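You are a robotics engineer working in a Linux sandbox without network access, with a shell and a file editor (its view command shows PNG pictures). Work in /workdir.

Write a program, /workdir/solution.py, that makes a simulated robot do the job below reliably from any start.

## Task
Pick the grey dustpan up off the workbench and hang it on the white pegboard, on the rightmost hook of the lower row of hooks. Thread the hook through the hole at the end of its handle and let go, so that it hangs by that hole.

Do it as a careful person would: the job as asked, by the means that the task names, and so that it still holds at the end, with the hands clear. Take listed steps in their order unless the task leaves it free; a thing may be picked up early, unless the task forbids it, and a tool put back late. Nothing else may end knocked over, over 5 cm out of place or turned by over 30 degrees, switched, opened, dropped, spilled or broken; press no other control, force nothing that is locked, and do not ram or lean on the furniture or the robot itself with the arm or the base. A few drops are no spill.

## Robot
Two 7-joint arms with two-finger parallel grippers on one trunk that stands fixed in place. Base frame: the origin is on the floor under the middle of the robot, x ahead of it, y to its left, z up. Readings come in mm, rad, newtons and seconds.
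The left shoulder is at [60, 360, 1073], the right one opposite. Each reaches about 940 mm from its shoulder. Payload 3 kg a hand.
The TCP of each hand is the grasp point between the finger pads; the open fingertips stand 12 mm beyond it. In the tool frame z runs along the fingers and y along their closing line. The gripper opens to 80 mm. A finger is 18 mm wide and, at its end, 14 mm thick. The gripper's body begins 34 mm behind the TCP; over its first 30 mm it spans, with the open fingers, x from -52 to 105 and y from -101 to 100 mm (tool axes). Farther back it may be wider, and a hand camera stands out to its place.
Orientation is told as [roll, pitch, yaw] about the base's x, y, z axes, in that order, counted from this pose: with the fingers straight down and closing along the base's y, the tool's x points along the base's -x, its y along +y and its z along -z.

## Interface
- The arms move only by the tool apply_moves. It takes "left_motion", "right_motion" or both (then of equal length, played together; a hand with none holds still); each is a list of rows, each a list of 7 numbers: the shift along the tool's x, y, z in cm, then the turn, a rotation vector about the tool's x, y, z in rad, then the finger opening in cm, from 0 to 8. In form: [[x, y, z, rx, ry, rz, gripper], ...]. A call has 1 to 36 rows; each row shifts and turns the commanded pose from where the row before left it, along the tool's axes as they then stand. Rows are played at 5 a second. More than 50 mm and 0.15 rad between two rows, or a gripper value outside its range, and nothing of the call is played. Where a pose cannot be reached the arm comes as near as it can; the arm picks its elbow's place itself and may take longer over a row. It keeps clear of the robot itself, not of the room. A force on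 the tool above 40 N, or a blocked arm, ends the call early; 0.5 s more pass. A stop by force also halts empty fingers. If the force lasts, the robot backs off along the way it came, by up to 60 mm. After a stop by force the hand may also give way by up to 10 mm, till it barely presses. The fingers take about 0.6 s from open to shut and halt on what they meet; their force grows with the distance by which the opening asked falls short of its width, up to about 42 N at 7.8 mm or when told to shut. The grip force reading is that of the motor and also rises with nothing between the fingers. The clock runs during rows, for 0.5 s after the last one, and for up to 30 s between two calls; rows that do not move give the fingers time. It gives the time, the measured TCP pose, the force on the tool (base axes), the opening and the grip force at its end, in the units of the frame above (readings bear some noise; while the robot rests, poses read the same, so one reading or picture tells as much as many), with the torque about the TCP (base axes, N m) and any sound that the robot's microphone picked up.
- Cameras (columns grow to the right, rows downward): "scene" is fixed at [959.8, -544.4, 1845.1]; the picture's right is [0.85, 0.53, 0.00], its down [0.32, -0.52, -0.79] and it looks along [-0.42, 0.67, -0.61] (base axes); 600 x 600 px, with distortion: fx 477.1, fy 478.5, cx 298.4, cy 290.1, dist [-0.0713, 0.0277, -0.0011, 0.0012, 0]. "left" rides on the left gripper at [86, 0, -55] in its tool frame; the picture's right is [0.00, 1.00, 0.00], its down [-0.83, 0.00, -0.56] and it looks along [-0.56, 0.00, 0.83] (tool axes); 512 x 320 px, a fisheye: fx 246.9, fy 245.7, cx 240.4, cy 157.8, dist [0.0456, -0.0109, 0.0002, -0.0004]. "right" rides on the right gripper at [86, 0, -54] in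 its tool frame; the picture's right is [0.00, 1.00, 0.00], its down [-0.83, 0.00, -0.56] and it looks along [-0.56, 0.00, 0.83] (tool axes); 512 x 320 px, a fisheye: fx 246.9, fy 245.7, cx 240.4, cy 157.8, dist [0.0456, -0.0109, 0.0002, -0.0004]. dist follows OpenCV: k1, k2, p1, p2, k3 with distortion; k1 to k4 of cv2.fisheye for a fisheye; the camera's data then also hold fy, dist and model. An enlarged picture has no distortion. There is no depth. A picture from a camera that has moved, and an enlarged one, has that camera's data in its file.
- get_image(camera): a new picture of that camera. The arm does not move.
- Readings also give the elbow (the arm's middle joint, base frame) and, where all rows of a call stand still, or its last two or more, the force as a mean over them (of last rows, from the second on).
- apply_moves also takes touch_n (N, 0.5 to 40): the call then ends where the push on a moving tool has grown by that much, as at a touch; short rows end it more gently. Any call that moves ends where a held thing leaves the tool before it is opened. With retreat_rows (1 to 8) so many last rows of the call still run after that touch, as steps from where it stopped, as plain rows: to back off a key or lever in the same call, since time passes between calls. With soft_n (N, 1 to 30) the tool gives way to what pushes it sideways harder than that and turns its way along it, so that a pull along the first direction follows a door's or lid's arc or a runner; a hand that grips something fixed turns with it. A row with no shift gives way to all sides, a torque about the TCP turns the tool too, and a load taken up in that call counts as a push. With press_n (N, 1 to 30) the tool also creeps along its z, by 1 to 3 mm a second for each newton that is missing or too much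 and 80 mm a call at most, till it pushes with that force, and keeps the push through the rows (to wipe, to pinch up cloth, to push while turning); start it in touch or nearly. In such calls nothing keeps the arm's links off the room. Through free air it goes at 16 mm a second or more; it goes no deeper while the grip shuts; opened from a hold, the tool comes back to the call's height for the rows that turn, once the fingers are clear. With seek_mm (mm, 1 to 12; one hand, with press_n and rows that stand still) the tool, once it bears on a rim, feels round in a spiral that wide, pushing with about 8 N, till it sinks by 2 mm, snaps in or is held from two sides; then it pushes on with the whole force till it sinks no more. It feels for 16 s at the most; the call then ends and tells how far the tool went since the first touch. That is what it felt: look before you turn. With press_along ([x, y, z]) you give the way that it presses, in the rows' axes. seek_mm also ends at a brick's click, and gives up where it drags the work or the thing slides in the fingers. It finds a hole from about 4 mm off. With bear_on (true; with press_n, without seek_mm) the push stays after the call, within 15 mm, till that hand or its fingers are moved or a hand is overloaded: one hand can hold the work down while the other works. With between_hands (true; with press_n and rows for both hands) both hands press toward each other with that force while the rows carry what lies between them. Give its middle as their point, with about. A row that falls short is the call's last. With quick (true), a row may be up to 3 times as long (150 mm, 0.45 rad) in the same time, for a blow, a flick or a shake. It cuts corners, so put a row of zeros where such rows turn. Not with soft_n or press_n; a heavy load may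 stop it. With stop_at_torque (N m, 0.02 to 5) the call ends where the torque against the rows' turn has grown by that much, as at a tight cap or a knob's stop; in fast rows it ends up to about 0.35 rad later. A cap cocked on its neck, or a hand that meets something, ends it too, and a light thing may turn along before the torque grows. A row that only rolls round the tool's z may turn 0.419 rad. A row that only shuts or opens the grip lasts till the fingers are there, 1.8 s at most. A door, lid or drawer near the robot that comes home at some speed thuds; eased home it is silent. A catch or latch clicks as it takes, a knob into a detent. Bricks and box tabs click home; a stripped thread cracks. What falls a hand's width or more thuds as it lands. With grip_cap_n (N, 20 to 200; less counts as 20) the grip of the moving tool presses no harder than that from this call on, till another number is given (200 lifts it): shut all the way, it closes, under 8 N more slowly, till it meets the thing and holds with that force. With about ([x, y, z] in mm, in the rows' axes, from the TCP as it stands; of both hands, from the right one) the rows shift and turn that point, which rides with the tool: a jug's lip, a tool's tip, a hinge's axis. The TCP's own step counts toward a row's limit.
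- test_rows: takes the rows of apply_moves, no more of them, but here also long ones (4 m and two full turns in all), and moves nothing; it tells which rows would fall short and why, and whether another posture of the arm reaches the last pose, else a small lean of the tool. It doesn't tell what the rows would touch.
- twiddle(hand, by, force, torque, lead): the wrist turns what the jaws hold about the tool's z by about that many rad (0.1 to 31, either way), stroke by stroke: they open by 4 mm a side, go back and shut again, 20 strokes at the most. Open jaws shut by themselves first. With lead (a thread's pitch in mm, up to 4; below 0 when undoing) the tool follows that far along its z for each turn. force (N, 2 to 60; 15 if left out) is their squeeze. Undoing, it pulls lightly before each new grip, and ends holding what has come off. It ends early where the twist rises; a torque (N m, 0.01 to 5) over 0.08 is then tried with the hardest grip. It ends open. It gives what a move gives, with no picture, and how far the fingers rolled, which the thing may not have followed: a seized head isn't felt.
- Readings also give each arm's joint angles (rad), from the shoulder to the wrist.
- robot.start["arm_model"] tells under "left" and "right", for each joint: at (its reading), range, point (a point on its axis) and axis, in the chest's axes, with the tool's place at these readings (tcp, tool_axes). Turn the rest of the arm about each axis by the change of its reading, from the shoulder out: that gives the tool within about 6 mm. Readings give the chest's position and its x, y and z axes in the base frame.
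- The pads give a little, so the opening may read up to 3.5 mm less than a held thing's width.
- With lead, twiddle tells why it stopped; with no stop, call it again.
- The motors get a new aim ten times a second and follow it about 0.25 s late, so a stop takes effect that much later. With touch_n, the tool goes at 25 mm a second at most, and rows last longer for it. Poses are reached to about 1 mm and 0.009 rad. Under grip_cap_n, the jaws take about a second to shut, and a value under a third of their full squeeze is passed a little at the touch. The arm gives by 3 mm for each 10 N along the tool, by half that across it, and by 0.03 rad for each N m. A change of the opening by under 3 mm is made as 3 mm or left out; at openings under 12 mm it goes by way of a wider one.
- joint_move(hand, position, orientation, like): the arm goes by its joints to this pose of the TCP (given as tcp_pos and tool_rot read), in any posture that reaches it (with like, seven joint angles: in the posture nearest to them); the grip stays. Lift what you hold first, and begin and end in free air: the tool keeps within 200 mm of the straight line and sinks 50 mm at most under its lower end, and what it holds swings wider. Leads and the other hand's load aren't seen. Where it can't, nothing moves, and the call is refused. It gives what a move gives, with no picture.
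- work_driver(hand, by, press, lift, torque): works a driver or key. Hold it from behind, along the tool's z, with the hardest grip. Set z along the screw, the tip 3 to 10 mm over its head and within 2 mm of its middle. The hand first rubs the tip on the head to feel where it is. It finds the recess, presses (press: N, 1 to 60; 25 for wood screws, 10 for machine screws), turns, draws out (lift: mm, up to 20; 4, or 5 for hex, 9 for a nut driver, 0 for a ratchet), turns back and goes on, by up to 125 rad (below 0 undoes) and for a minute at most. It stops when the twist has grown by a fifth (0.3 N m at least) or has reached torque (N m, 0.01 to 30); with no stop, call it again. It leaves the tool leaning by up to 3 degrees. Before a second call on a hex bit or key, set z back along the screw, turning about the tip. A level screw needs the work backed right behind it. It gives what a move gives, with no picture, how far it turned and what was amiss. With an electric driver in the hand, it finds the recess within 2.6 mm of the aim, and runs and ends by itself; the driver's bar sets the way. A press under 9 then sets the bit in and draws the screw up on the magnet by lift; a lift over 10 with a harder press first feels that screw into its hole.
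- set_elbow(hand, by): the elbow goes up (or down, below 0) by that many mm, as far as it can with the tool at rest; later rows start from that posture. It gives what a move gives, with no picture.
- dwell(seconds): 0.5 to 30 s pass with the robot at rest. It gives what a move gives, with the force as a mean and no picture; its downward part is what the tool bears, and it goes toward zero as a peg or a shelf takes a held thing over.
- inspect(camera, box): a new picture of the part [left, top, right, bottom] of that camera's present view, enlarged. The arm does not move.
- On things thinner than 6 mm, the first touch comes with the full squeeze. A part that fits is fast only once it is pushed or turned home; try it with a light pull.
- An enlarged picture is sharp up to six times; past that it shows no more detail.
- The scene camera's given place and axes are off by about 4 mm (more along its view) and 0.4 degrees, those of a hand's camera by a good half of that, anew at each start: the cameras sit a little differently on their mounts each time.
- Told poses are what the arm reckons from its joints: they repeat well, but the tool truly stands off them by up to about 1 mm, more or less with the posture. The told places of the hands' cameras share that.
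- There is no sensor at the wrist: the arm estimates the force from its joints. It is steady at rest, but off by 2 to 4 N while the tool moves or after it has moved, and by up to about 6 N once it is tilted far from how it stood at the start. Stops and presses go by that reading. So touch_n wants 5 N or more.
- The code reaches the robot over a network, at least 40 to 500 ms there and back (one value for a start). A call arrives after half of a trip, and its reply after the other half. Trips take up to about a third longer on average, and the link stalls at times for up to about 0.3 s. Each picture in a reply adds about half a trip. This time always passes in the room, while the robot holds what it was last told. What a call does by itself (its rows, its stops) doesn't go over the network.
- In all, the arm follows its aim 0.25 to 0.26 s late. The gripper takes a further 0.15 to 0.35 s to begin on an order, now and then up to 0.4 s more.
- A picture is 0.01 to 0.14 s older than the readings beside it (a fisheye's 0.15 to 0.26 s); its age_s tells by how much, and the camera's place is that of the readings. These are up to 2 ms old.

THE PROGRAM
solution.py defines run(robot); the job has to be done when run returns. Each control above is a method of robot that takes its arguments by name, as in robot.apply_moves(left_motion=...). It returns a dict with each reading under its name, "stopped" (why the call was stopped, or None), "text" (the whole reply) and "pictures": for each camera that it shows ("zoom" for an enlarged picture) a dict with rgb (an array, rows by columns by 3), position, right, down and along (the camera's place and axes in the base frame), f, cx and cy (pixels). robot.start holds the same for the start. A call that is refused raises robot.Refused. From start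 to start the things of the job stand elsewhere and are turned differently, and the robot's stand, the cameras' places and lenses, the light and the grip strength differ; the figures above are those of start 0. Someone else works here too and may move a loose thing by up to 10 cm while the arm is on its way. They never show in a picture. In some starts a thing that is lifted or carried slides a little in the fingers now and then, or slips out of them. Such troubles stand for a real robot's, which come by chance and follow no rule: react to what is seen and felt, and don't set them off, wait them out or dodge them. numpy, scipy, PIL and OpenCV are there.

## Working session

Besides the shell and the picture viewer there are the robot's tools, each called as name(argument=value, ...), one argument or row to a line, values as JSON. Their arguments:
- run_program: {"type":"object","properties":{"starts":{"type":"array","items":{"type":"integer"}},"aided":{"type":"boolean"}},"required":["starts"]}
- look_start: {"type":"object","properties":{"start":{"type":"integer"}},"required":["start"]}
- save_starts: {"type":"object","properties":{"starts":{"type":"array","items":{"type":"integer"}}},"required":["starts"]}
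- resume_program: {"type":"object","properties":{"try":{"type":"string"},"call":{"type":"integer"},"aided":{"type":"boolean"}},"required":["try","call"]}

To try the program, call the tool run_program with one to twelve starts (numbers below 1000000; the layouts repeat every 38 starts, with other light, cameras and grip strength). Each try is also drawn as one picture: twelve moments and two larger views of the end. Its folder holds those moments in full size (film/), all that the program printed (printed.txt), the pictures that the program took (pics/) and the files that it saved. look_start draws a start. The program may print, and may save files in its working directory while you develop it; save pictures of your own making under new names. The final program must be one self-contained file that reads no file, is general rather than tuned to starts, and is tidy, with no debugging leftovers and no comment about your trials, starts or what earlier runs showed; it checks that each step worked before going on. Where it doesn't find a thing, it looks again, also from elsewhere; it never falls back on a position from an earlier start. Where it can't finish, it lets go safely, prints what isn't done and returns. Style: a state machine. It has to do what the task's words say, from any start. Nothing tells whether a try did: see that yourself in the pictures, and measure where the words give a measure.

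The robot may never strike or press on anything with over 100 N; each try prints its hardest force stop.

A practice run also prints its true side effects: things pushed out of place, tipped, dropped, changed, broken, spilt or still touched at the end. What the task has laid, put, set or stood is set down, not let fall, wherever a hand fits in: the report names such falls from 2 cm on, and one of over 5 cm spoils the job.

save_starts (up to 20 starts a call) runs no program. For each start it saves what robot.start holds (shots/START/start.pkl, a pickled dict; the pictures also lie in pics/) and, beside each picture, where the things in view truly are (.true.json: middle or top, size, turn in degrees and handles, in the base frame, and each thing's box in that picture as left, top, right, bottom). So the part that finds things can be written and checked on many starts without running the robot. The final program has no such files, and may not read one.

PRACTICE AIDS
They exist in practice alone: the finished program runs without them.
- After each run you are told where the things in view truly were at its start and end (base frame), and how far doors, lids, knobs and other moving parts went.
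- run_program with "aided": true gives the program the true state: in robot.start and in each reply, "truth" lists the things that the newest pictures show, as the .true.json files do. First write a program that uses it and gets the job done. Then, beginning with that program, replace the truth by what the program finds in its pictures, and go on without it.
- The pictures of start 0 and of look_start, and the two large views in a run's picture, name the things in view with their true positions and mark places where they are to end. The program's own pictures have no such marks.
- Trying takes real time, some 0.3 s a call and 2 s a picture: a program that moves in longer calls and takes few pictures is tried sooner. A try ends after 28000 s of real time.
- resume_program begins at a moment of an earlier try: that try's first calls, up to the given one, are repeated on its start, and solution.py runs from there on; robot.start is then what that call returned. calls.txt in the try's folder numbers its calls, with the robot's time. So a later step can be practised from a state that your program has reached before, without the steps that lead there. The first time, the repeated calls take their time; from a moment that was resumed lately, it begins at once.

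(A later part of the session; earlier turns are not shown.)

View /workdir/dev/sheet0.jpg

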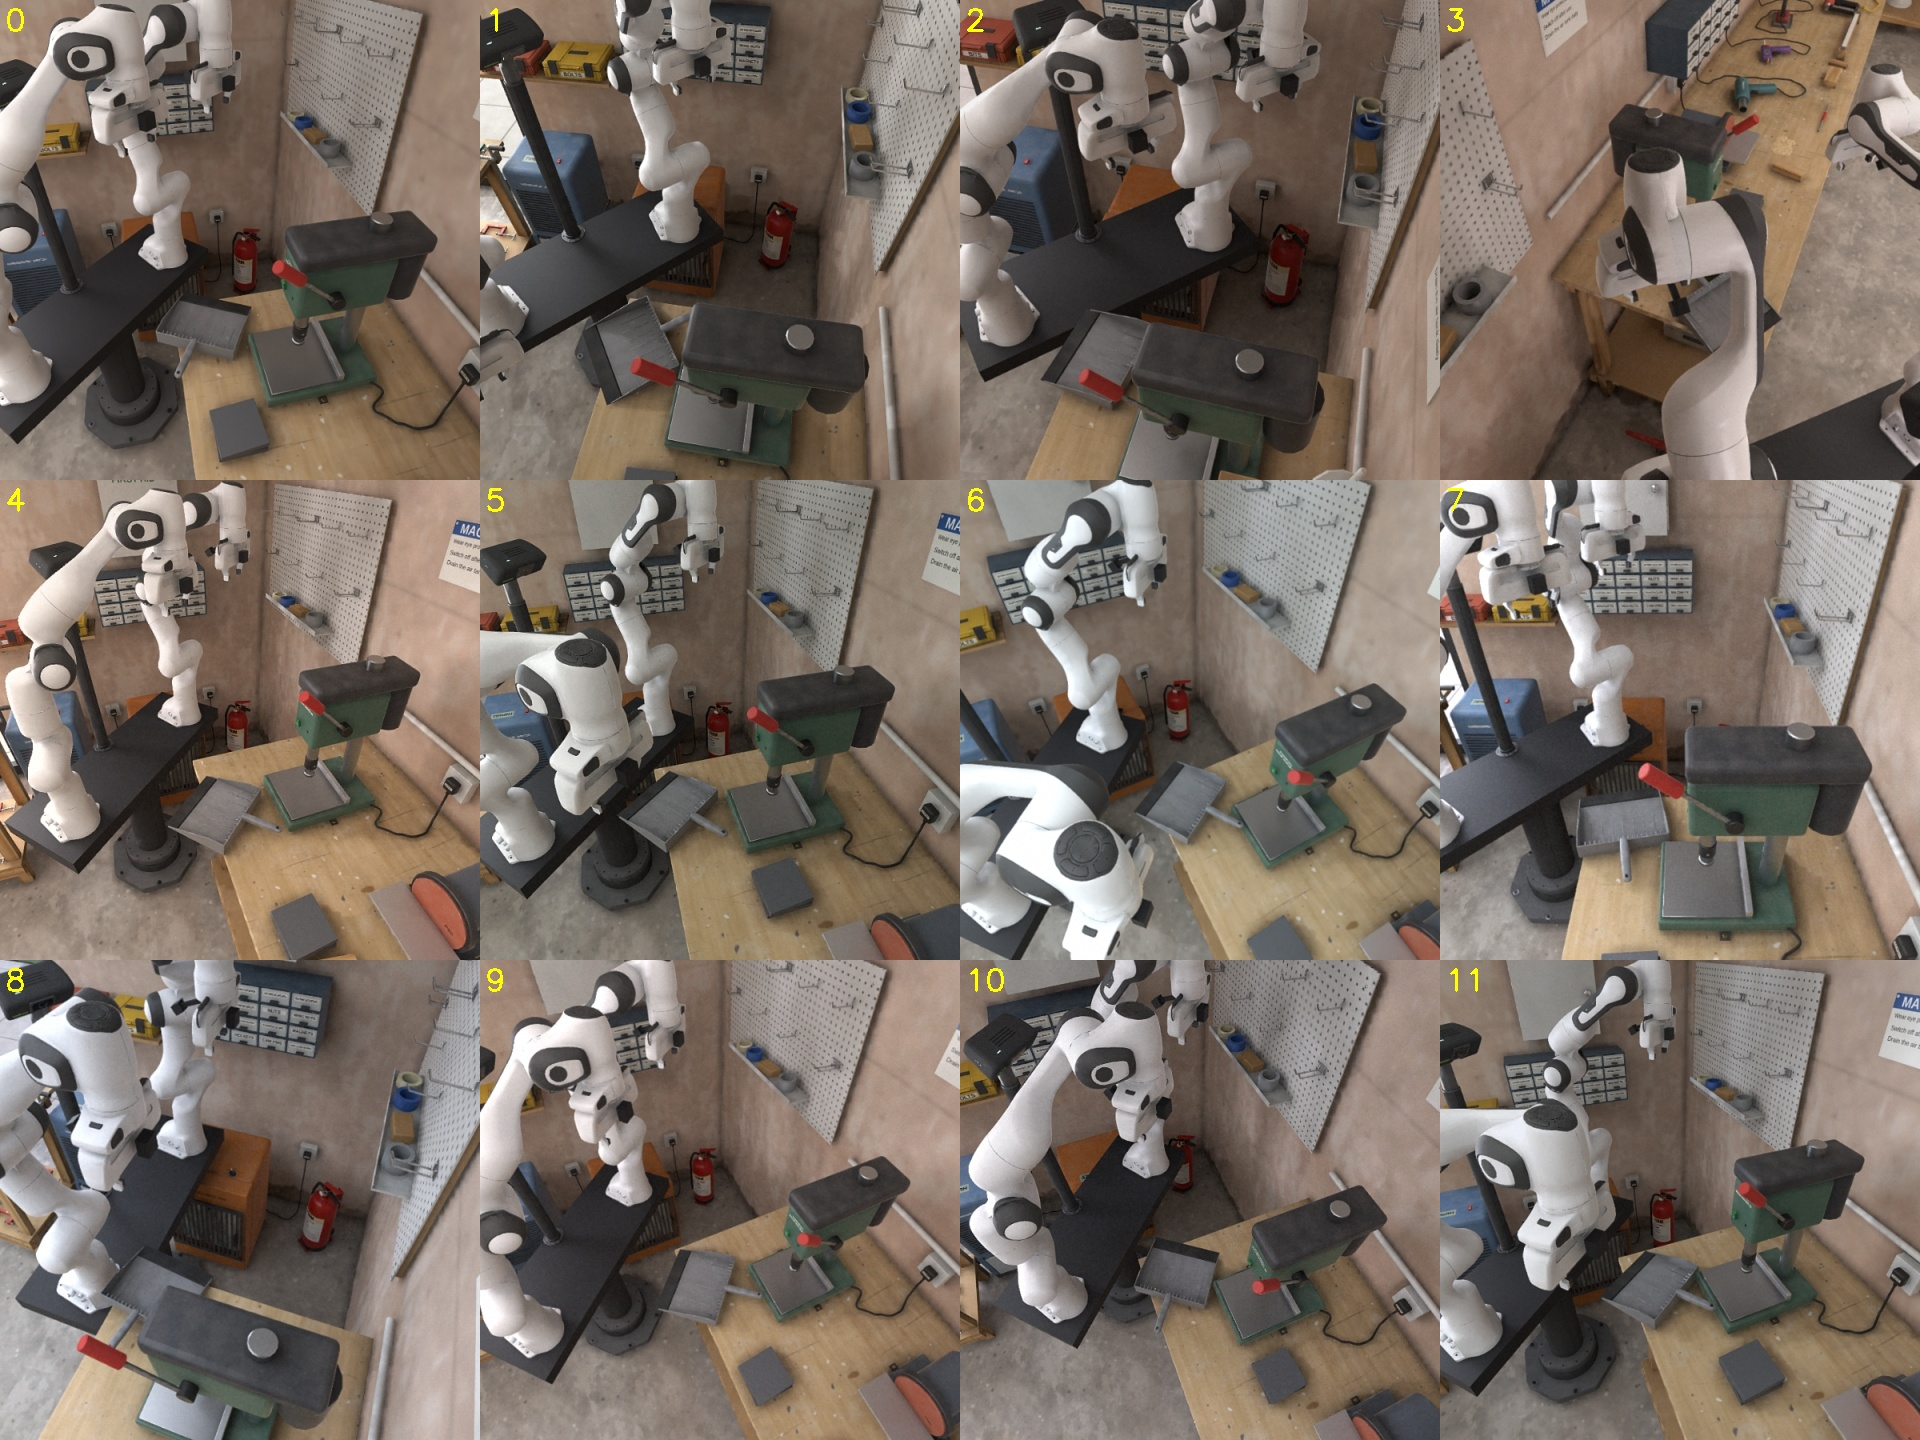

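View /workdir/dev/sheet1.jpg

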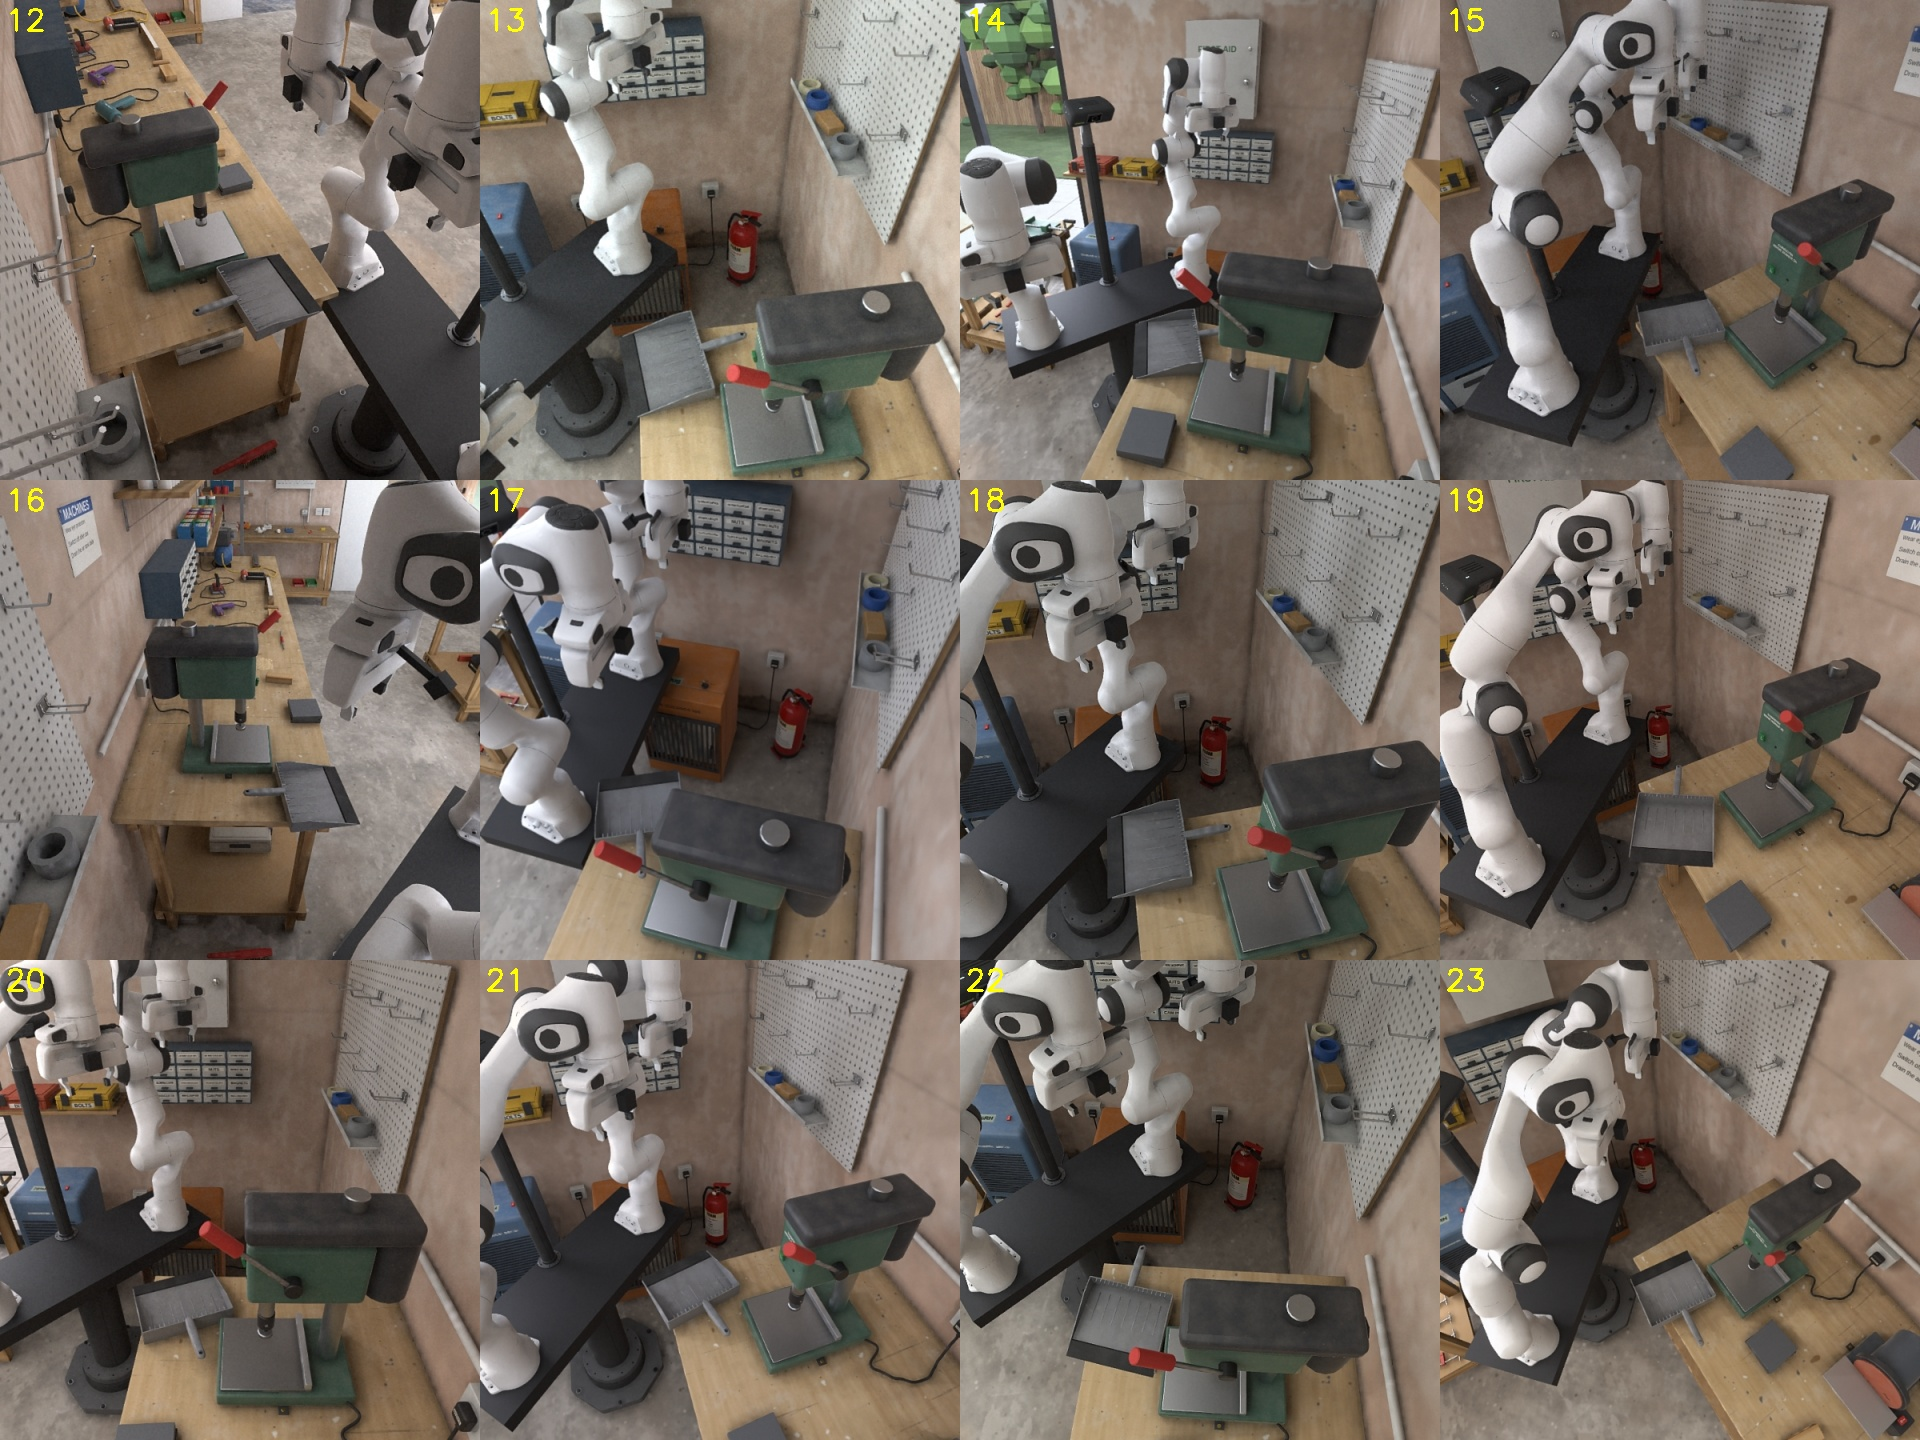

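View /workdir/dev/sheet2.jpg

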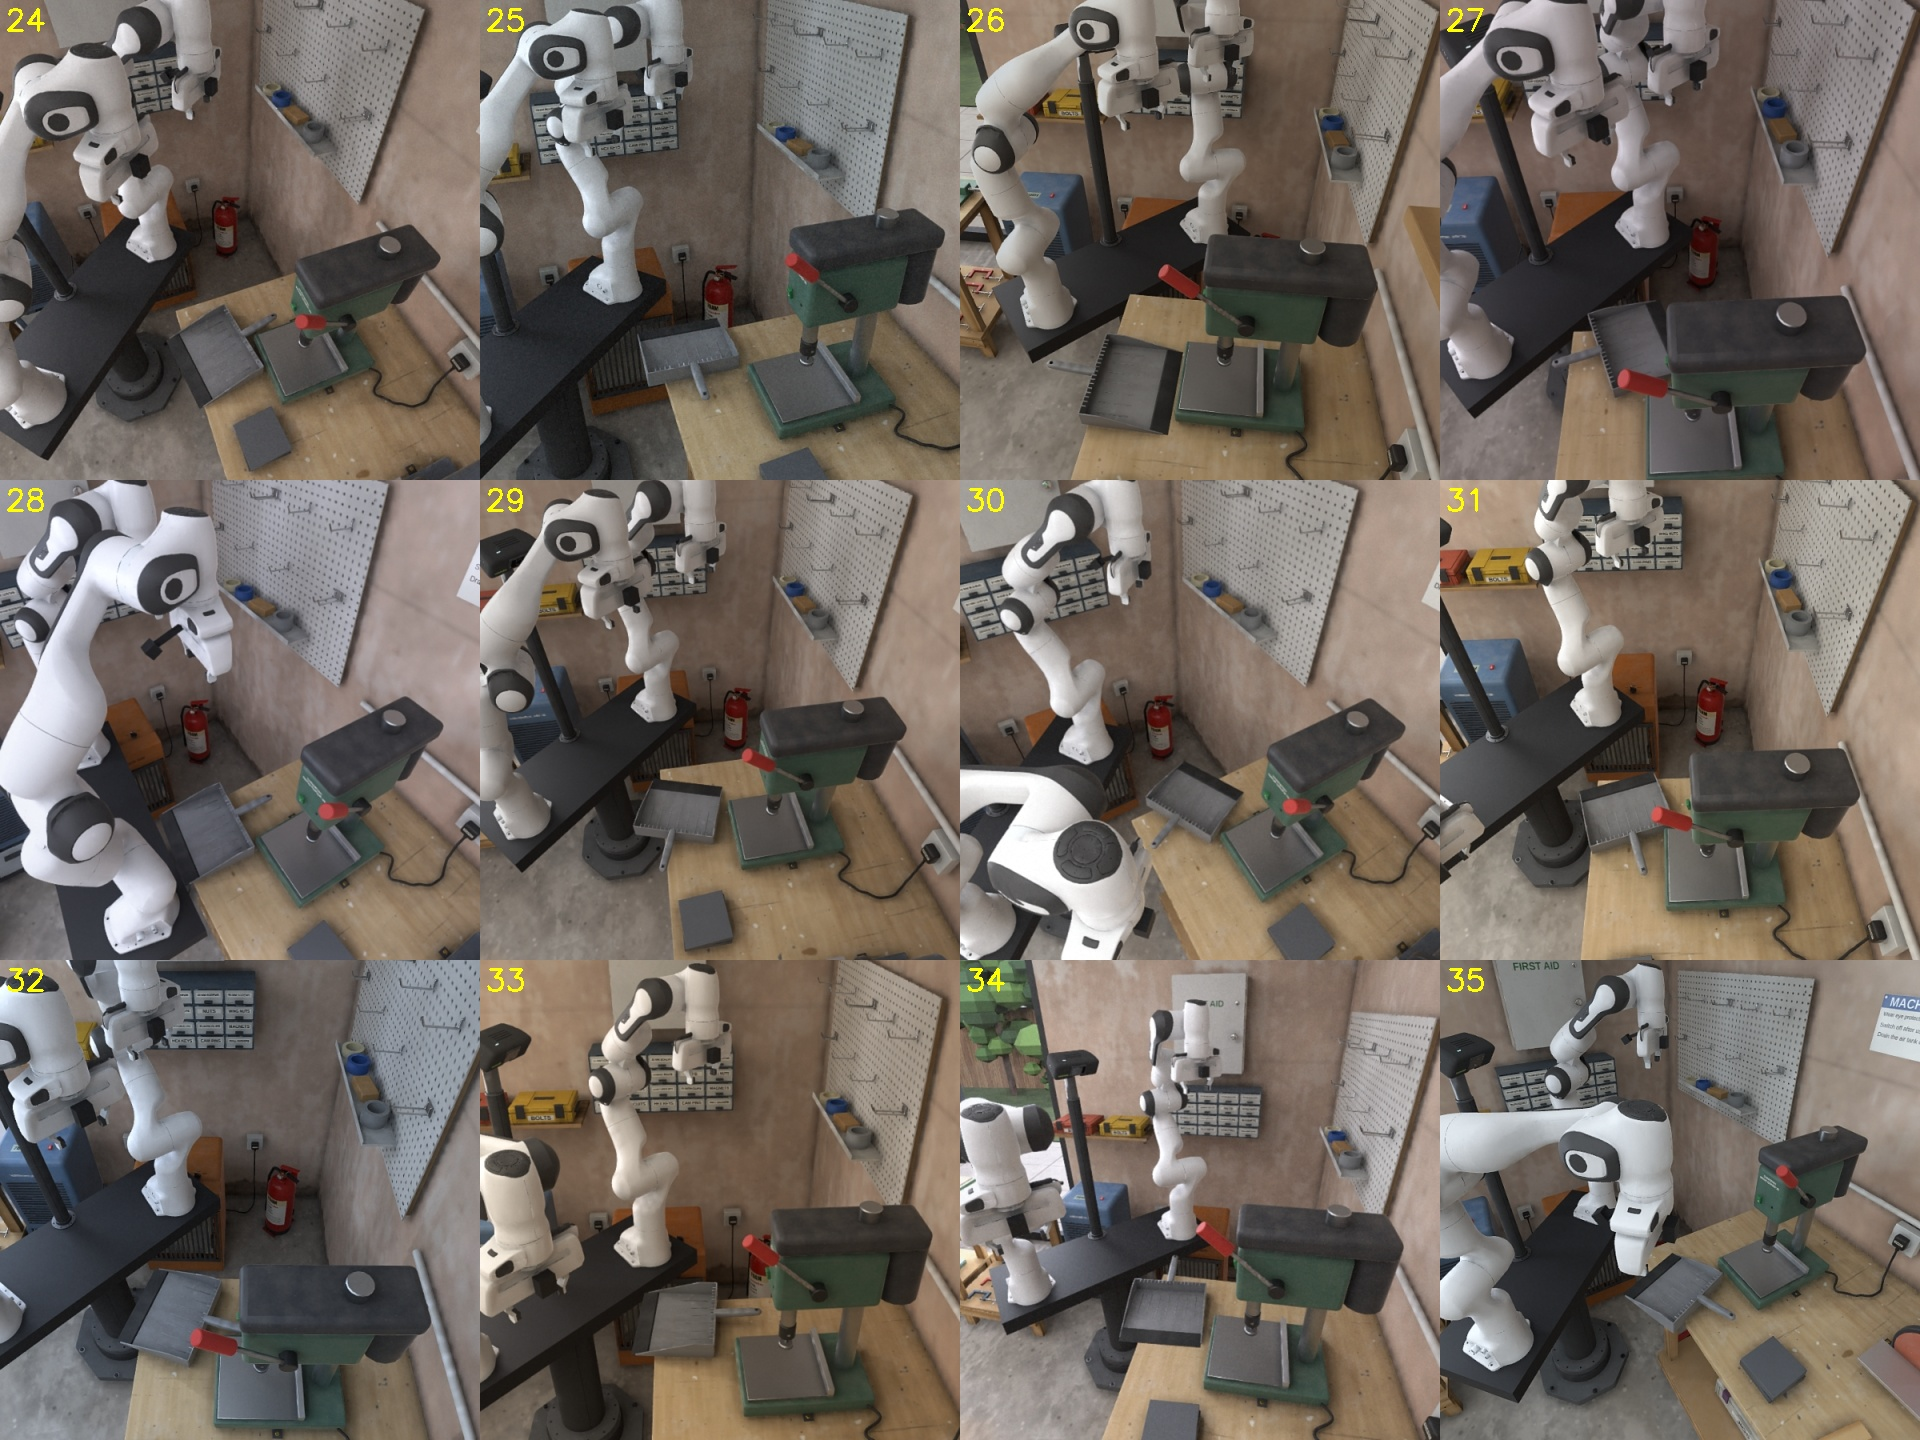

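```bash
cd /workdir; cat > dev/lib.py <<'E'
import numpy as np, cv2, pickle
from scipy.spatial.transform import Rotation as Rot
R0=np.diag([-1.,1.,-1.])
def rpy2R(r): return Rot.from_euler('xyz',r).as_matrix()@R0
def R2rpy(R): return Rot.from_matrix(R@R0.T).as_euler('xyz')
def unit(v): v=np.asarray(v,float); return v/np.linalg.norm(v)
class Cam:
    def __init__(s,p):
        s.p=p; s.rgb=p.get('rgb'); s.pos=np.array(p['position'],float)
        R=np.array([p['right'],p['down'],p['along']],float); u,_,vt=np.linalg.svd(R); s.R=u@vt
        s.K=np.array([[p['f'],0,p['cx']],[0,p.get('fy',p['f']),p['cy']],[0,0,1.]])
        s.model=p.get('model'); s.D=np.array(p['dist'],float) if p.get('dist') is not None else None
    def proj(s,P):
        P=np.asarray(P,float); c=(P-s.pos)@s.R.T
        x,y,z=c[...,0],c[...,1],c[...,2]
        if s.model=='fisheye':
            r=np.hypot(x,y)+1e-12; t=np.arctan2(r,z); k=s.D; t2=t*t
            d=t*(1+t2*(k[0]+t2*(k[1]+t2*(k[2]+t2*k[3]))))/r; a,b=x*d,y*d
        else:
            a,b=x/z,y/z
            if s.D is not None:
                k1,k2,p1,p2,k3=s.D; r2=a*a+b*b; g=1+r2*(k1+r2*(k2+r2*k3))
                a,b=a*g+2*p1*a*b+p2*(r2+2*a*a),b*g+p1*(r2+2*b*b)+2*p2*a*b
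        return np.stack([s.K[0,0]*a+s.K[0,2],s.K[1,1]*b+s.K[1,2]],-1)
    def ray(s,uv):
        uv=np.asarray(uv,float).reshape(-1,1,2)
        if s.model=='fisheye': n=cv2.fisheye.undistortPoints(uv,s.K,s.D)
        else: n=cv2.undistortPoints(uv,s.K,s.D)
        n=n.reshape(-1,2); d=np.c_[n,np.ones(len(n))]@s.R
        return d/np.linalg.norm(d,axis=1,keepdims=True)
    def onplane(s,uv,p0,n):
        d=s.ray(uv); t=((np.asarray(p0)-s.pos)@n)/(d@n); return s.pos+d*t[:,None]
def tri(cams,uvs):
    A=np.zeros((3,3));b=np.zeros(3);ds=[]
    for c,uv in zip(cams,uvs):
        d=c.ray(uv)[0]; M=np.eye(3)-np.outer(d,d); A+=M;b+=M@c.pos;ds.append(M)
    X=np.linalg.solve(A,b); return X,[np.linalg.norm(M@(X-c.pos)) for M,c in zip(ds,cams)]
def loadpic(path):
    import json
    p=json.load(open(path[:-4]+'.json')); p['rgb']=cv2.imread(path)[:,:,::-1].copy(); return p
E
cat dev/lib.py > solution.py; cat >> solution.py <<'E'
def run(robot):
    s=robot.start
    T={t['name']:t for t in s['truth']} if isinstance(s['truth'],list) else s['truth']
    print(s['truth'])
    c=Cam(s['pictures']['scene'])
    for P,h in ((T['bottom right pegboard hook']['top'],50),(T['dustpan']['centre'],75),(T['dustpan']['handles'][0],50)):
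        u=c.proj(P); r=robot.inspect(camera='scene',box=[int(u[0]-h),int(u[1]-h),int(u[0]+h),int(u[1]+h)])
        print({k:(v if k!='rgb' else v.shape) for k,v in r['pictures']['zoom'].items()})
    print(r.keys(), r['text'])
    hook=np.array(T['bottom right pegboard hook']['top']); a=np.radians(T['bottom right pegboard hook']['yaw'])
    t=np.array([np.cos(a),np.sin(a),0]); n=np.array([-t[1],t[0],0])  # into wall
    # camera looks at the hook
    for off,up,side in ((250,40,0),(230,60,-120),(200,-30,100)):
        cp=hook-n*off+np.array([0,0,up])+t*side
        al=unit(hook-cp); rt=unit(np.cross([0,0,1],al)); dn=np.cross(al,rt)
        Rc=np.array([rt,dn,al]).T; Ct=np.array([[0,1,0],[-.83,0,-.56],[-.56,0,.83]]).T
        u,_,vt=np.linalg.svd(Rc@Ct.T); R=u@vt; p=cp-R@np.array([86,0,-55])
        try:
            r=robot.joint_move(hand='left',position=list(p),orientation=list(R2rpy(R)))
            print(r['text'])
        except robot.Refused as e: print('refused',e); continue
        r=robot.get_image(camera='left'); print(r['text'])
        c=Cam(r['pictures']['left']); u=c.proj(hook); h=60
        r=robot.inspect(camera='left',box=[int(u[0]-h),int(u[1]-h),int(u[0]+h),int(u[1]+h)])
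        print({k:(v if k!='rgb' else v.shape) for k,v in r['pictures']['zoom'].items()})
E
```

```text
(no output)
```

run_program(
  starts=[0],
  aided=true,
)

```text
start 0: the program ran to its end; ended at 2 s after 6 calls; force stops 0; side effects: none; picture: runs/004_start0/film.png
truly, at the start (base frame, mm): dustpan middle [494.0, -1.0, 912.0], turned 106.0 degrees; bottom right pegboard hook top [698.0, 602.0, 1403.0], turned -45.0 degrees
truly, at the end (base frame, mm): dustpan middle [494.0, -1.0, 912.0], turned 106.0 degrees; bottom right pegboard hook top [698.0, 602.0, 1403.0], turned -45.0 degrees
[{'name': 'dustpan', 'centre': [494.0, -1.0, 912.0], 'size': [343.0, 245.0, 64.0], 'yaw': 106.0, 'tilt': 0, 'foot_top_z': [880.0, 944.0], 'handles': [[527.0, -115.0, 929.0]]}, {'name': 'bottom right pegboard hook', 'top': [698.0, 602.0, 1403.0], 'size': [6.0, 42.0], 'yaw': -45.0}]
{'position': array([ 959.8, -544.4, 1845.1]), 'right': array([0.8478, 0.5303, 0.    ]), 'down': array([ 0.3231, -0.5166, -0.7929]), 'along': array([-0.4205,  0.6723, -0.6093]), 'f': 2766.3, 'cx': -626.7, 'cy': 1092.3, 'age_s': 0.088, 'rgb': (600, 600, 3)}
{'position': array([ 959.8, -544.4, 1845.1]), 'right': array([0.8478, 0.5303, 0.    ]), 'down': array([ 0.3231, -0.5166, -0.7929]), 'along': array([-0.4205,  0.6723, -0.6093]), 'f': 1867.1, 'cx': 481.7, 'cy': -210.7, 'age_s': 0.105, 'rgb': (600, 600, 3)}
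{'position': array([ 959.8, -544.4, 1845.1]), 'right': array([0.8478, 0.5303, 0.    ]), 'down': array([ 0.3231, -0.5166, -0.7929]), 'along': array([-0.4205,  0.6723, -0.6093]), 'f': 2766.3, 'cx': 680.6, 'cy': -679.3, 'age_s': 0.112, 'rgb': (600, 600, 3)}
dict_keys(['stopped', 'text', '5.80 times; it has an f, cx and cy of its own', 'truth', 'pictures']) 5.80 times; it has an f, cx and cy of its own
refused it found no way there; nothing moved
refused it found no way there; nothing moved
refused it found no way there; nothing moved
```

```bash
cd /workdir; ls runs/004_start0 runs/004_start0/*/; cat runs/004_start0/calls.txt; python3 -c "
import cv2,numpy as np,glob
fs=sorted(glob.glob('runs/004_start0/pics/*zoom*.png'));print(fs)
cv2.imwrite('dev/a.jpg',np.hstack([cv2.imread(f) for f in fs]))"
```

```text
runs/004_start0:
calls.txt
film
film.png
pics
printed.txt
solution.py

runs/004_start0/film/:
00_0s.png
01_0s.png
02_0s.png
03_0s.png
04_0s.png
05_0s.png
06_2s.png
07_2s.png
08_2s.png
09_2s.png
10_2s.png
11_2s.png

runs/004_start0/pics/:
000_left.json
000_left.png
000_right.json
000_right.png
000_scene.json
000_scene.png
001_zoom.json
001_zoom.png
002_zoom.json
002_zoom.png
003_zoom.json
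003_zoom.png
1 0.1 s inspect
2 0.5 s inspect
3 0.8 s inspect
['runs/004_start0/pics/001_zoom.png', 'runs/004_start0/pics/002_zoom.png', 'runs/004_start0/pics/003_zoom.png']
```

View /workdir/dev/a.jpg

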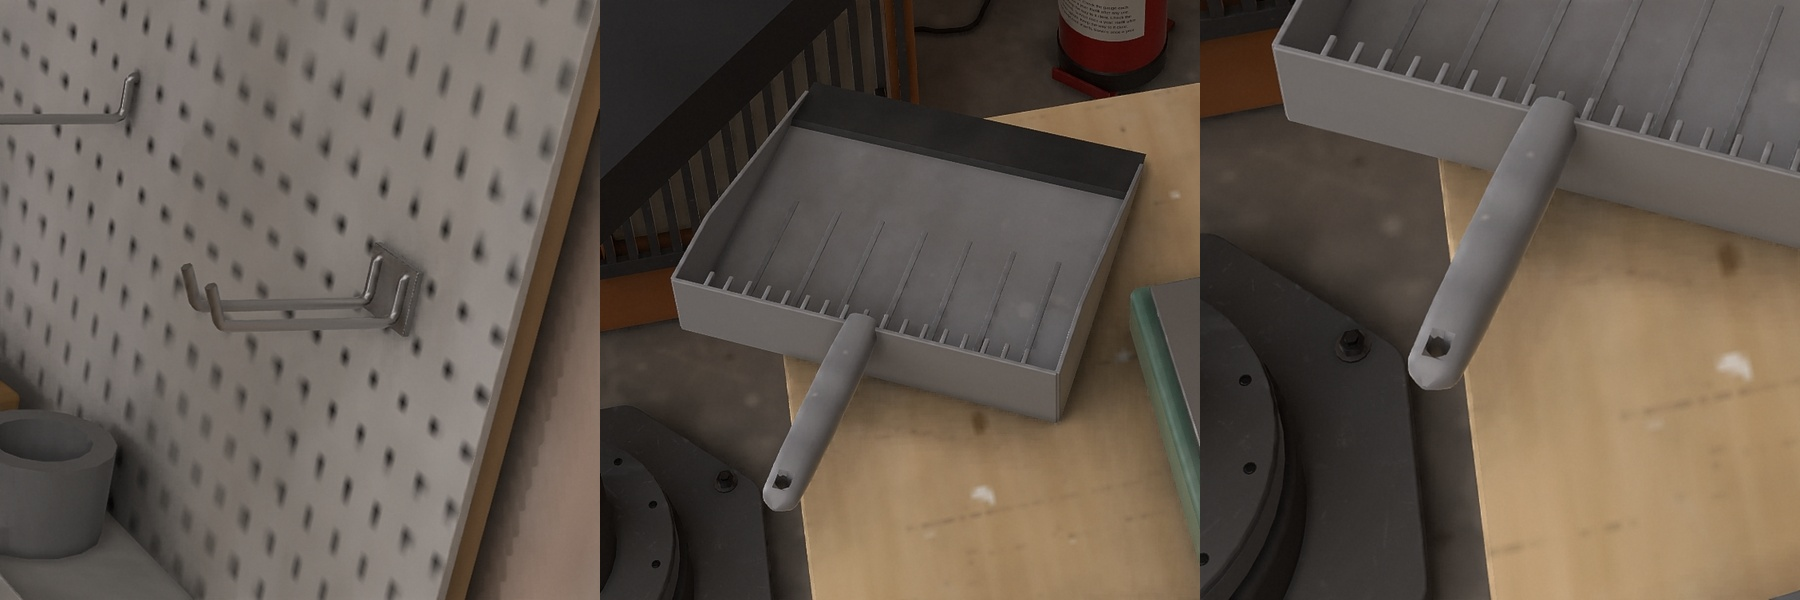

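```bash
cd /workdir; cat >> dev/lib.py <<'E'
def rodr(a,t):
    K=np.array([[0,-a[2],a[1]],[a[2],0,-a[0]],[-a[1],a[0],0]]); return np.eye(3)+np.sin(t)*K+(1-np.cos(t))*K@K
class Arm:
    def __init__(s,start,hand):
        m=start['arm_model'][hand]; s.q0=np.array(m['at']); s.lim=np.array(m['range']); c=np.array(start['chest position'])
        s.P=np.array(m['point'])+c; s.A=np.array([unit(a) for a in m['axis']]); s.t=np.array(m['tcp'])+c
        u,_,vt=np.linalg.svd(np.array(m['tool_axes']).T); s.R=u@vt
    def fk(s,q):
        R=np.eye(3);t=np.zeros(3);P=[];A=[]
        for i in range(7):
            P.append(R@s.P[i]+t);A.append(R@s.A[i])
            Ri=rodr(s.A[i],q[i]-s.q0[i]); t=R@(s.P[i]-Ri@s.P[i])+t; R=R@Ri
        return R@s.t+t,R@s.R,np.array(P),np.array(A)
    def ik(s,p,R,q,it=100,m=0.03):
        q=np.array(q,float)
        for _ in range(it):
            t,Rr,P,A=s.fk(q); e=np.r_[(p-t)/300,Rot.from_matrix(R@Rr.T).as_rotvec()]
            if np.abs(e).max()<1e-3: return q,True
            J=np.r_[np.cross(A,t-P).T/300,A.T]
            dq=J.T@np.linalg.solve(J@J.T+.003*np.eye(6),e); dq*=min(1,.4/np.abs(dq).max())
            q=np.clip(q+dq,s.lim[:,0]+m,s.lim[:,1]-m)
        return q,False
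E
cat > dev/t1.py <<'E'
from lib import *
np.set_printoptions(precision=3,suppress=True,linewidth=160)
s=pickle.load(open('../shots/0/start.pkl','rb'))
for h in ('left','right'):
    A=Arm(s,h); t,R,P,Ax=A.fk(np.zeros(7)); print(t,R,P,Ax,sep='\n')
A=Arm(s,'left')
hook=np.array([698,602,1403.]);a=np.radians(-45)
t=np.array([np.cos(a),np.sin(a),0]); n=np.array([-t[1],t[0],0])
rng=np.random.default_rng(0)
for off,up,side in ((250,40,0),(230,60,-120),(200,-30,100)):
    cp=hook-n*off+np.array([0,0,up])+t*side
    al=unit(hook-cp); rt=unit(np.cross([0,0,1],al)); dn=np.cross(al,rt)
    Rc=np.array([rt,dn,al]).T; Ct=np.array([[0,1,0],[-.83,0,-.56],[-.56,0,.83]]).T
    u,_,vt=np.linalg.svd(Rc@Ct.T); R=u@vt; p=cp-R@np.array([86,0,-55])
    print(p,R2rpy(R),A.ik(p,R,A.q0))
    for k in range(8):
        q,ok=A.ik(p,R,rng.uniform(A.lim[:,0],A.lim[:,1]))
        if ok: print('   ',q)
E
cd dev; python3 t1.py
```

```text
[ -27.939  360.095 1980.105]
[[ 1.  0. -0.]
 [-0.  1. -0.]
 [ 0.  0.  1.]]
[[  60.     360.1   1073.1  ]
 [  60.     360.1   1073.1  ]
 [  60.034  360.137 1389.091]
 [ 142.548  360.139 1389.11 ]
 [  60.055  360.097 1773.086]
 [  60.055  360.097 1773.086]
 [ -27.959  360.066 1880.105]]
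[[ 0.  0. -1.]
 [ 0.  1.  0.]
 [-0. -0. -1.]
 [ 0.  1.  0.]
 [-0. -0. -1.]
 [ 0.  1.  0.]
 [ 0.  0. -1.]]
[ -28.043 -359.773 1980.064]
[[ 1.  0.  0.]
 [-0.  1.  0.]
 [-0. -0.  1.]]
[[  60.    -359.9   1073.1  ]
 [  60.    -359.9   1073.1  ]
 [  60.018 -359.898 1389.103]
 [ 142.522 -359.928 1389.131]
 [  60.011 -359.856 1773.079]
 [  60.011 -359.856 1773.079]
 [ -27.989 -359.85  1880.064]]
[[ 0.  0.  1.]
 [ 0.  1.  0.]
 [ 0.  0.  1.]
 [ 0.  1. -0.]
 [ 0.  0.  1.]
 [ 0.  1. -0.]
 [ 0.  0.  1.]]
[ 591.17   495.17  1468.218] [ 0.    -0.819  0.785] (array([-0.193, -0.27 ,  0.066,  1.628, -0.497,  1.138,  0.72 ]), True)
    [ 0.331 -0.289 -0.337  1.615 -0.673  1.206  0.812]
[ 546.309  554.326 1481.375] [-0.    -0.75   0.305] (array([ 0.004, -0.378, -0.289,  1.677, -0.118,  1.077,  0.012]), True)
    [ 1.955  0.442 -2.606  1.659  0.469  1.149 -0.34 ]
    [ 2.308  0.38  -2.832  1.671  0.278  1.1   -0.228]
    [-1.611  1.067  2.465  1.582 -1.368  1.723  0.573]
[ 654.95   472.851 1425.628] [ 0.    -1.111  1.249] (array([-0.361, -0.016,  0.447,  1.505, -1.078,  1.398,  1.392]), True)
    [ 2.067 -0.819 -1.137  1.501 -2.023  2.101  1.403]
    [ 2.329  0.024 -2.253  1.506 -1.065  1.389  1.388]
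    [-0.827  1.187  2.222  1.555 -2.617  2.372  1.161]
```

```bash
cd /workdir; cat >> dev/lib.py <<'E'
def rows_to(p0,Ra,p1,Rb,g,step=40,ang=0.12,n=None):
    rv=Rot.from_matrix(Ra.T@Rb).as_rotvec()
    if n is None: n=max(1,int(np.ceil(max(np.linalg.norm(p1-p0)/step,np.linalg.norm(rv)/ang))))
    rows=[];R=Ra.copy();dR=Rot.from_rotvec(rv/n).as_matrix()
    for i in range(n):
        rows.append([float(v) for v in np.r_[R.T@(p1-p0)/n/10,rv/n,g]]);R=R@dR
    return rows
CT=np.array([[0,1,0],[-.829,0,-.559],[-.559,0,.829]]).T
def lookpose(cp,tg,dnhint=(0,0,1)):
    al=unit(tg-cp); rt=unit(np.cross(dnhint,al)); dn=np.cross(al,rt)
    u,_,vt=np.linalg.svd(np.array([rt,dn,al]).T@CT.T); R=u@vt
    return cp-R@np.array([86,0,-55]),R
E
cat dev/lib.py > solution.py; cat >> solution.py <<'E'
def run(robot):
    s=robot.start
    T={t['name']:t for t in s['truth']}
    hook=np.array(T['bottom right pegboard hook']['top']); a=np.radians(T['bottom right pegboard hook']['yaw'])
    t=np.array([np.cos(a),np.sin(a),0]); n=np.array([-t[1],t[0],0])
    for kw in (dict(position=[350,360,1480],orientation=[0,0,0]),dict(position=[450,400,1480],orientation=[0,-.4,0.3]),dict(position=[520,440,1480],orientation=[0,-.8,0.78])):
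        try:
            r=robot.joint_move(hand='left',**kw); print(r['text']); s=r
        except robot.Refused as e: print('refused',kw,e)
    for off,up,side in ((250,40,0),(230,60,-120),(200,-30,100)):
        p,R=lookpose(hook-n*off+np.array([0,0,up])+t*side,hook)
        rows=rows_to(np.array(s['left_tcp_pos']),rpy2R(s['left_tool_rot']),p,R,8)
        print(robot.test_rows(left_motion=rows))
        s=robot.apply_moves(left_motion=rows); print(p,R2rpy(R)); print(s['text']); print(s.keys(),s['pictures'].keys())
        r=robot.get_image(camera='left'); print(r['text'])
        c=Cam(r['pictures']['left']); u=c.proj(hook); h=60
        r=robot.inspect(camera='left',box=[int(u[0]-h),int(u[1]-h),int(u[0]+h),int(u[1]+h)])
        print({k:(v if k!='rgb' else v.shape) for k,v in r['pictures']['zoom'].items()})
E
```

```text
(no output)
```

run_program(
  starts=[0],
  aided=true,
)

```text
start 0: the program ran to its end; ended at 13 s after 15 calls; force stops 0; side effects: none; picture: runs/005_start0/film.png
truly, at the start (base frame, mm): dustpan middle [494.0, -1.0, 912.0], turned 106.0 degrees; bottom right pegboard hook top [698.0, 602.0, 1403.0], turned -45.0 degrees
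truly, at the end (base frame, mm): dustpan middle [494.0, -1.0, 912.0], turned 106.0 degrees; bottom right pegboard hook top [698.0, 602.0, 1403.0], turned -45.0 degrees; cloth tape reel middle [564.0, 747.0, 1232.0], turned -45.0 degrees
2.6]), 'right': array([-0.2995,  0.9541,  0.0023]), 'down': array([0.2102, 0.0635, 0.9756]), 'along': array([ 0.9306,  0.2927, -0.2196]), 'f': 1011.9, 'cx': 257.6, 'cy': 263.8, 'age_s': 0.253, 'rgb': (512, 512, 3)}
{'stopped': None, 'text': 'every row is in reach', 'every row is in reach': '', 'truth': [{'name': 'dustpan', 'centre': [494.0, -1.0, 912.0], 'size': [343.0, 245.0, 64.0], 'yaw': 106.0, 'tilt': 0, 'foot_top_z': [880.0, 944.0], 'handles': [[527.0, -115.0, 929.0]]}, {'name': 'bottom right pegboard hook', 'top': [698.0, 602.0, 1403.0], 'size': [6.0, 42.0], 'yaw': -45.0}, {'name': 'cloth tape reel', 'centre': [564.0, 747.0, 1232.0], 'size': [76.0, 76.0, 48.0], 'yaw': -45.0, 'tilt': 0, 'foot_top_z': [1208.0, 1256.0]}, {'name': 'cork block', 'centre': [465.0, 846.0, 1223.0], 'size': [100.0, 56.0, 30.0], 'yaw': -38.0, 'tilt': 0, 'foot_top_z': [1208.0, 1238.0]}], 'pictures': {}}
[ 654.94579297  472.8373789  1425.65164833] [-4.44089210e-16 -1.11089099e+00  1.24904577e+00]
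time_s: 12.1
left_tcp_pos: [655.4, 473.8, 1425.7]
left_tool_rot: [-0.01, -1.112, 1.267]
left_ft_force: [0.2, 1.0, -0.4]
left_ft_torque: [0.11, 0.09, 0.09]
left_gripper_width: 79.9
left_gripper_force: 0.1
left_joint angles: [-0.257, -0.012, 0.346, 1.499, -1.084, 1.405, 1.4]
left_elbow: [139.2, 352.0, 1389.8]
right_tcp_pos: [335.1, 24.5, 1472.2]
right_tool_rot: [-0.003, 0.001, 0.0]
right_ft_force: [-2.4, -0.4, -1.6]
right_ft_torque: [0.13, -0.23, -0.12]
right_gripper_width: 79.9
right_gripper_force: 0.1
right_joint angles: [0.831, 0.265, 0.204, 0.555, -0.072, 2.328, 0.977]
right_elbow: [156.4, -230.0, 1357.1]
left joints allow a turn about the tool's z of: [4.887, -0.524]
chest position: [0.2, 0.1, 1073.1]
chest axes: [[1.0, -0.0001, -0.0002], [0.0001, 1.0, 0.0], [0.0002, 0.0, 1.0]]
dict_keys(['stopped', 'text', 'time_s', 'left_tcp_pos', 'left_tool_rot', 'left_ft_force', 'left_ft_torque', 'left_gripper_width', 'left_gripper_force', 'left_joint angles', 'left_elbow', 'right_tcp_pos', 'right_tool_rot', 'right_ft_force', 'right_ft_torque', 'right_gripper_width', 'right_gripper_force', 'right_joint angles', 'right_elbow', "left joints allow a turn about the tool's z of", 'chest position', 'chest axes', 'truth', 'pictures']) dict_keys([])
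taken
{'position': array([ 629.1,  391.4, 1372.7]), 'right': array([-0.9512,  0.3086, -0.0036]), 'down': array([-0.045 , -0.1273,  0.9908]), 'along': array([0.3053, 0.9427, 0.135 ]), 'f': 1011.9, 'cx': 262.0, 'cy': 259.2, 'age_s': 0.25, 'rgb': (512, 512, 3)}
```

```bash
cd /workdir; grep -v truth runs/005_start0/printed.txt | cut -c1-200 | grep -E "refused|left_tcp|left_tool|left_joint|^\[|time_s"; cat runs/005_start0/calls.txt; python3 -c "
import cv2,numpy as np,glob
fs=sorted(glob.glob('runs/005_start0/pics/*zoom*.png'));print(fs)
gs=sorted(glob.glob('runs/005_start0/pics/*left*.png'))[1:]
cv2.imwrite('dev/a.jpg',np.vstack([np.hstack([cv2.imread(f) for f in gs]),np.hstack([cv2.imread(f) for f in fs])]))"
```

```text
time_s: 0.9
left_tcp_pos: [350.2, 360.2, 1479.8]
left_tool_rot: [-0.002, 0.0, 0.0]
left_joint angles: [0.079, -0.44, -0.042, 1.381, -0.021, 2.201, 0.028]
time_s: 2.6
left_tcp_pos: [450.3, 399.6, 1479.8]
left_tool_rot: [0.0, -0.398, 0.302]
left_joint angles: [-0.007, -0.482, -0.023, 1.587, -0.115, 1.651, 0.241]
time_s: 4.3
left_tcp_pos: [519.9, 440.4, 1479.6]
left_tool_rot: [-0.001, -0.801, 0.785]
left_joint angles: [-0.141, -0.463, 0.11, 1.751, -0.492, 1.255, 0.764]
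[ 591.16513374  495.16513374 1468.24442715] [ 1.66533454e-16 -8.18868052e-01  7.85398163e-01]
time_s: 6.0
left_tcp_pos: [592.0, 495.1, 1468.3]
left_tool_rot: [-0.004, -0.813, 0.783]
left_joint angles: [-0.173, -0.267, 0.049, 1.621, -0.496, 1.143, 0.717]
[ 546.30410987  554.32414882 1481.40181598] [ 5.55111512e-17 -7.50236726e-01  3.04510883e-01]
time_s: 8.5
left_tcp_pos: [545.7, 553.2, 1482.0]
left_tool_rot: [0.005, -0.754, 0.295]
left_joint angles: [-0.04, -0.379, -0.257, 1.681, -0.096, 1.072, -0.009]
[ 654.94579297  472.8373789  1425.65164833] [-4.44089210e-16 -1.11089099e+00  1.24904577e+00]
time_s: 12.1
left_tcp_pos: [655.4, 473.8, 1425.7]
left_tool_rot: [-0.01, -1.112, 1.267]
left_joint angles: [-0.257, -0.012, 0.346, 1.499, -1.084, 1.405, 1.4]
1 0.9 s joint_move
2 2.6 s joint_move
3 4.3 s joint_move
4 4.5 s test_rows
5 6.0 s apply_moves
6 6.2 s get_image
7 6.6 s inspect
8 6.9 s test_rows
9 8.5 s apply_moves
10 8.7 s get_image
11 9.0 s inspect
12 9.4 s test_rows
13 12.1 s apply_moves
14 12.3 s get_image
15 12.6 s inspect
['runs/005_start0/pics/008_zoom.png', 'runs/005_start0/pics/012_zoom.png', 'runs/005_start0/pics/017_zoom.png']
```

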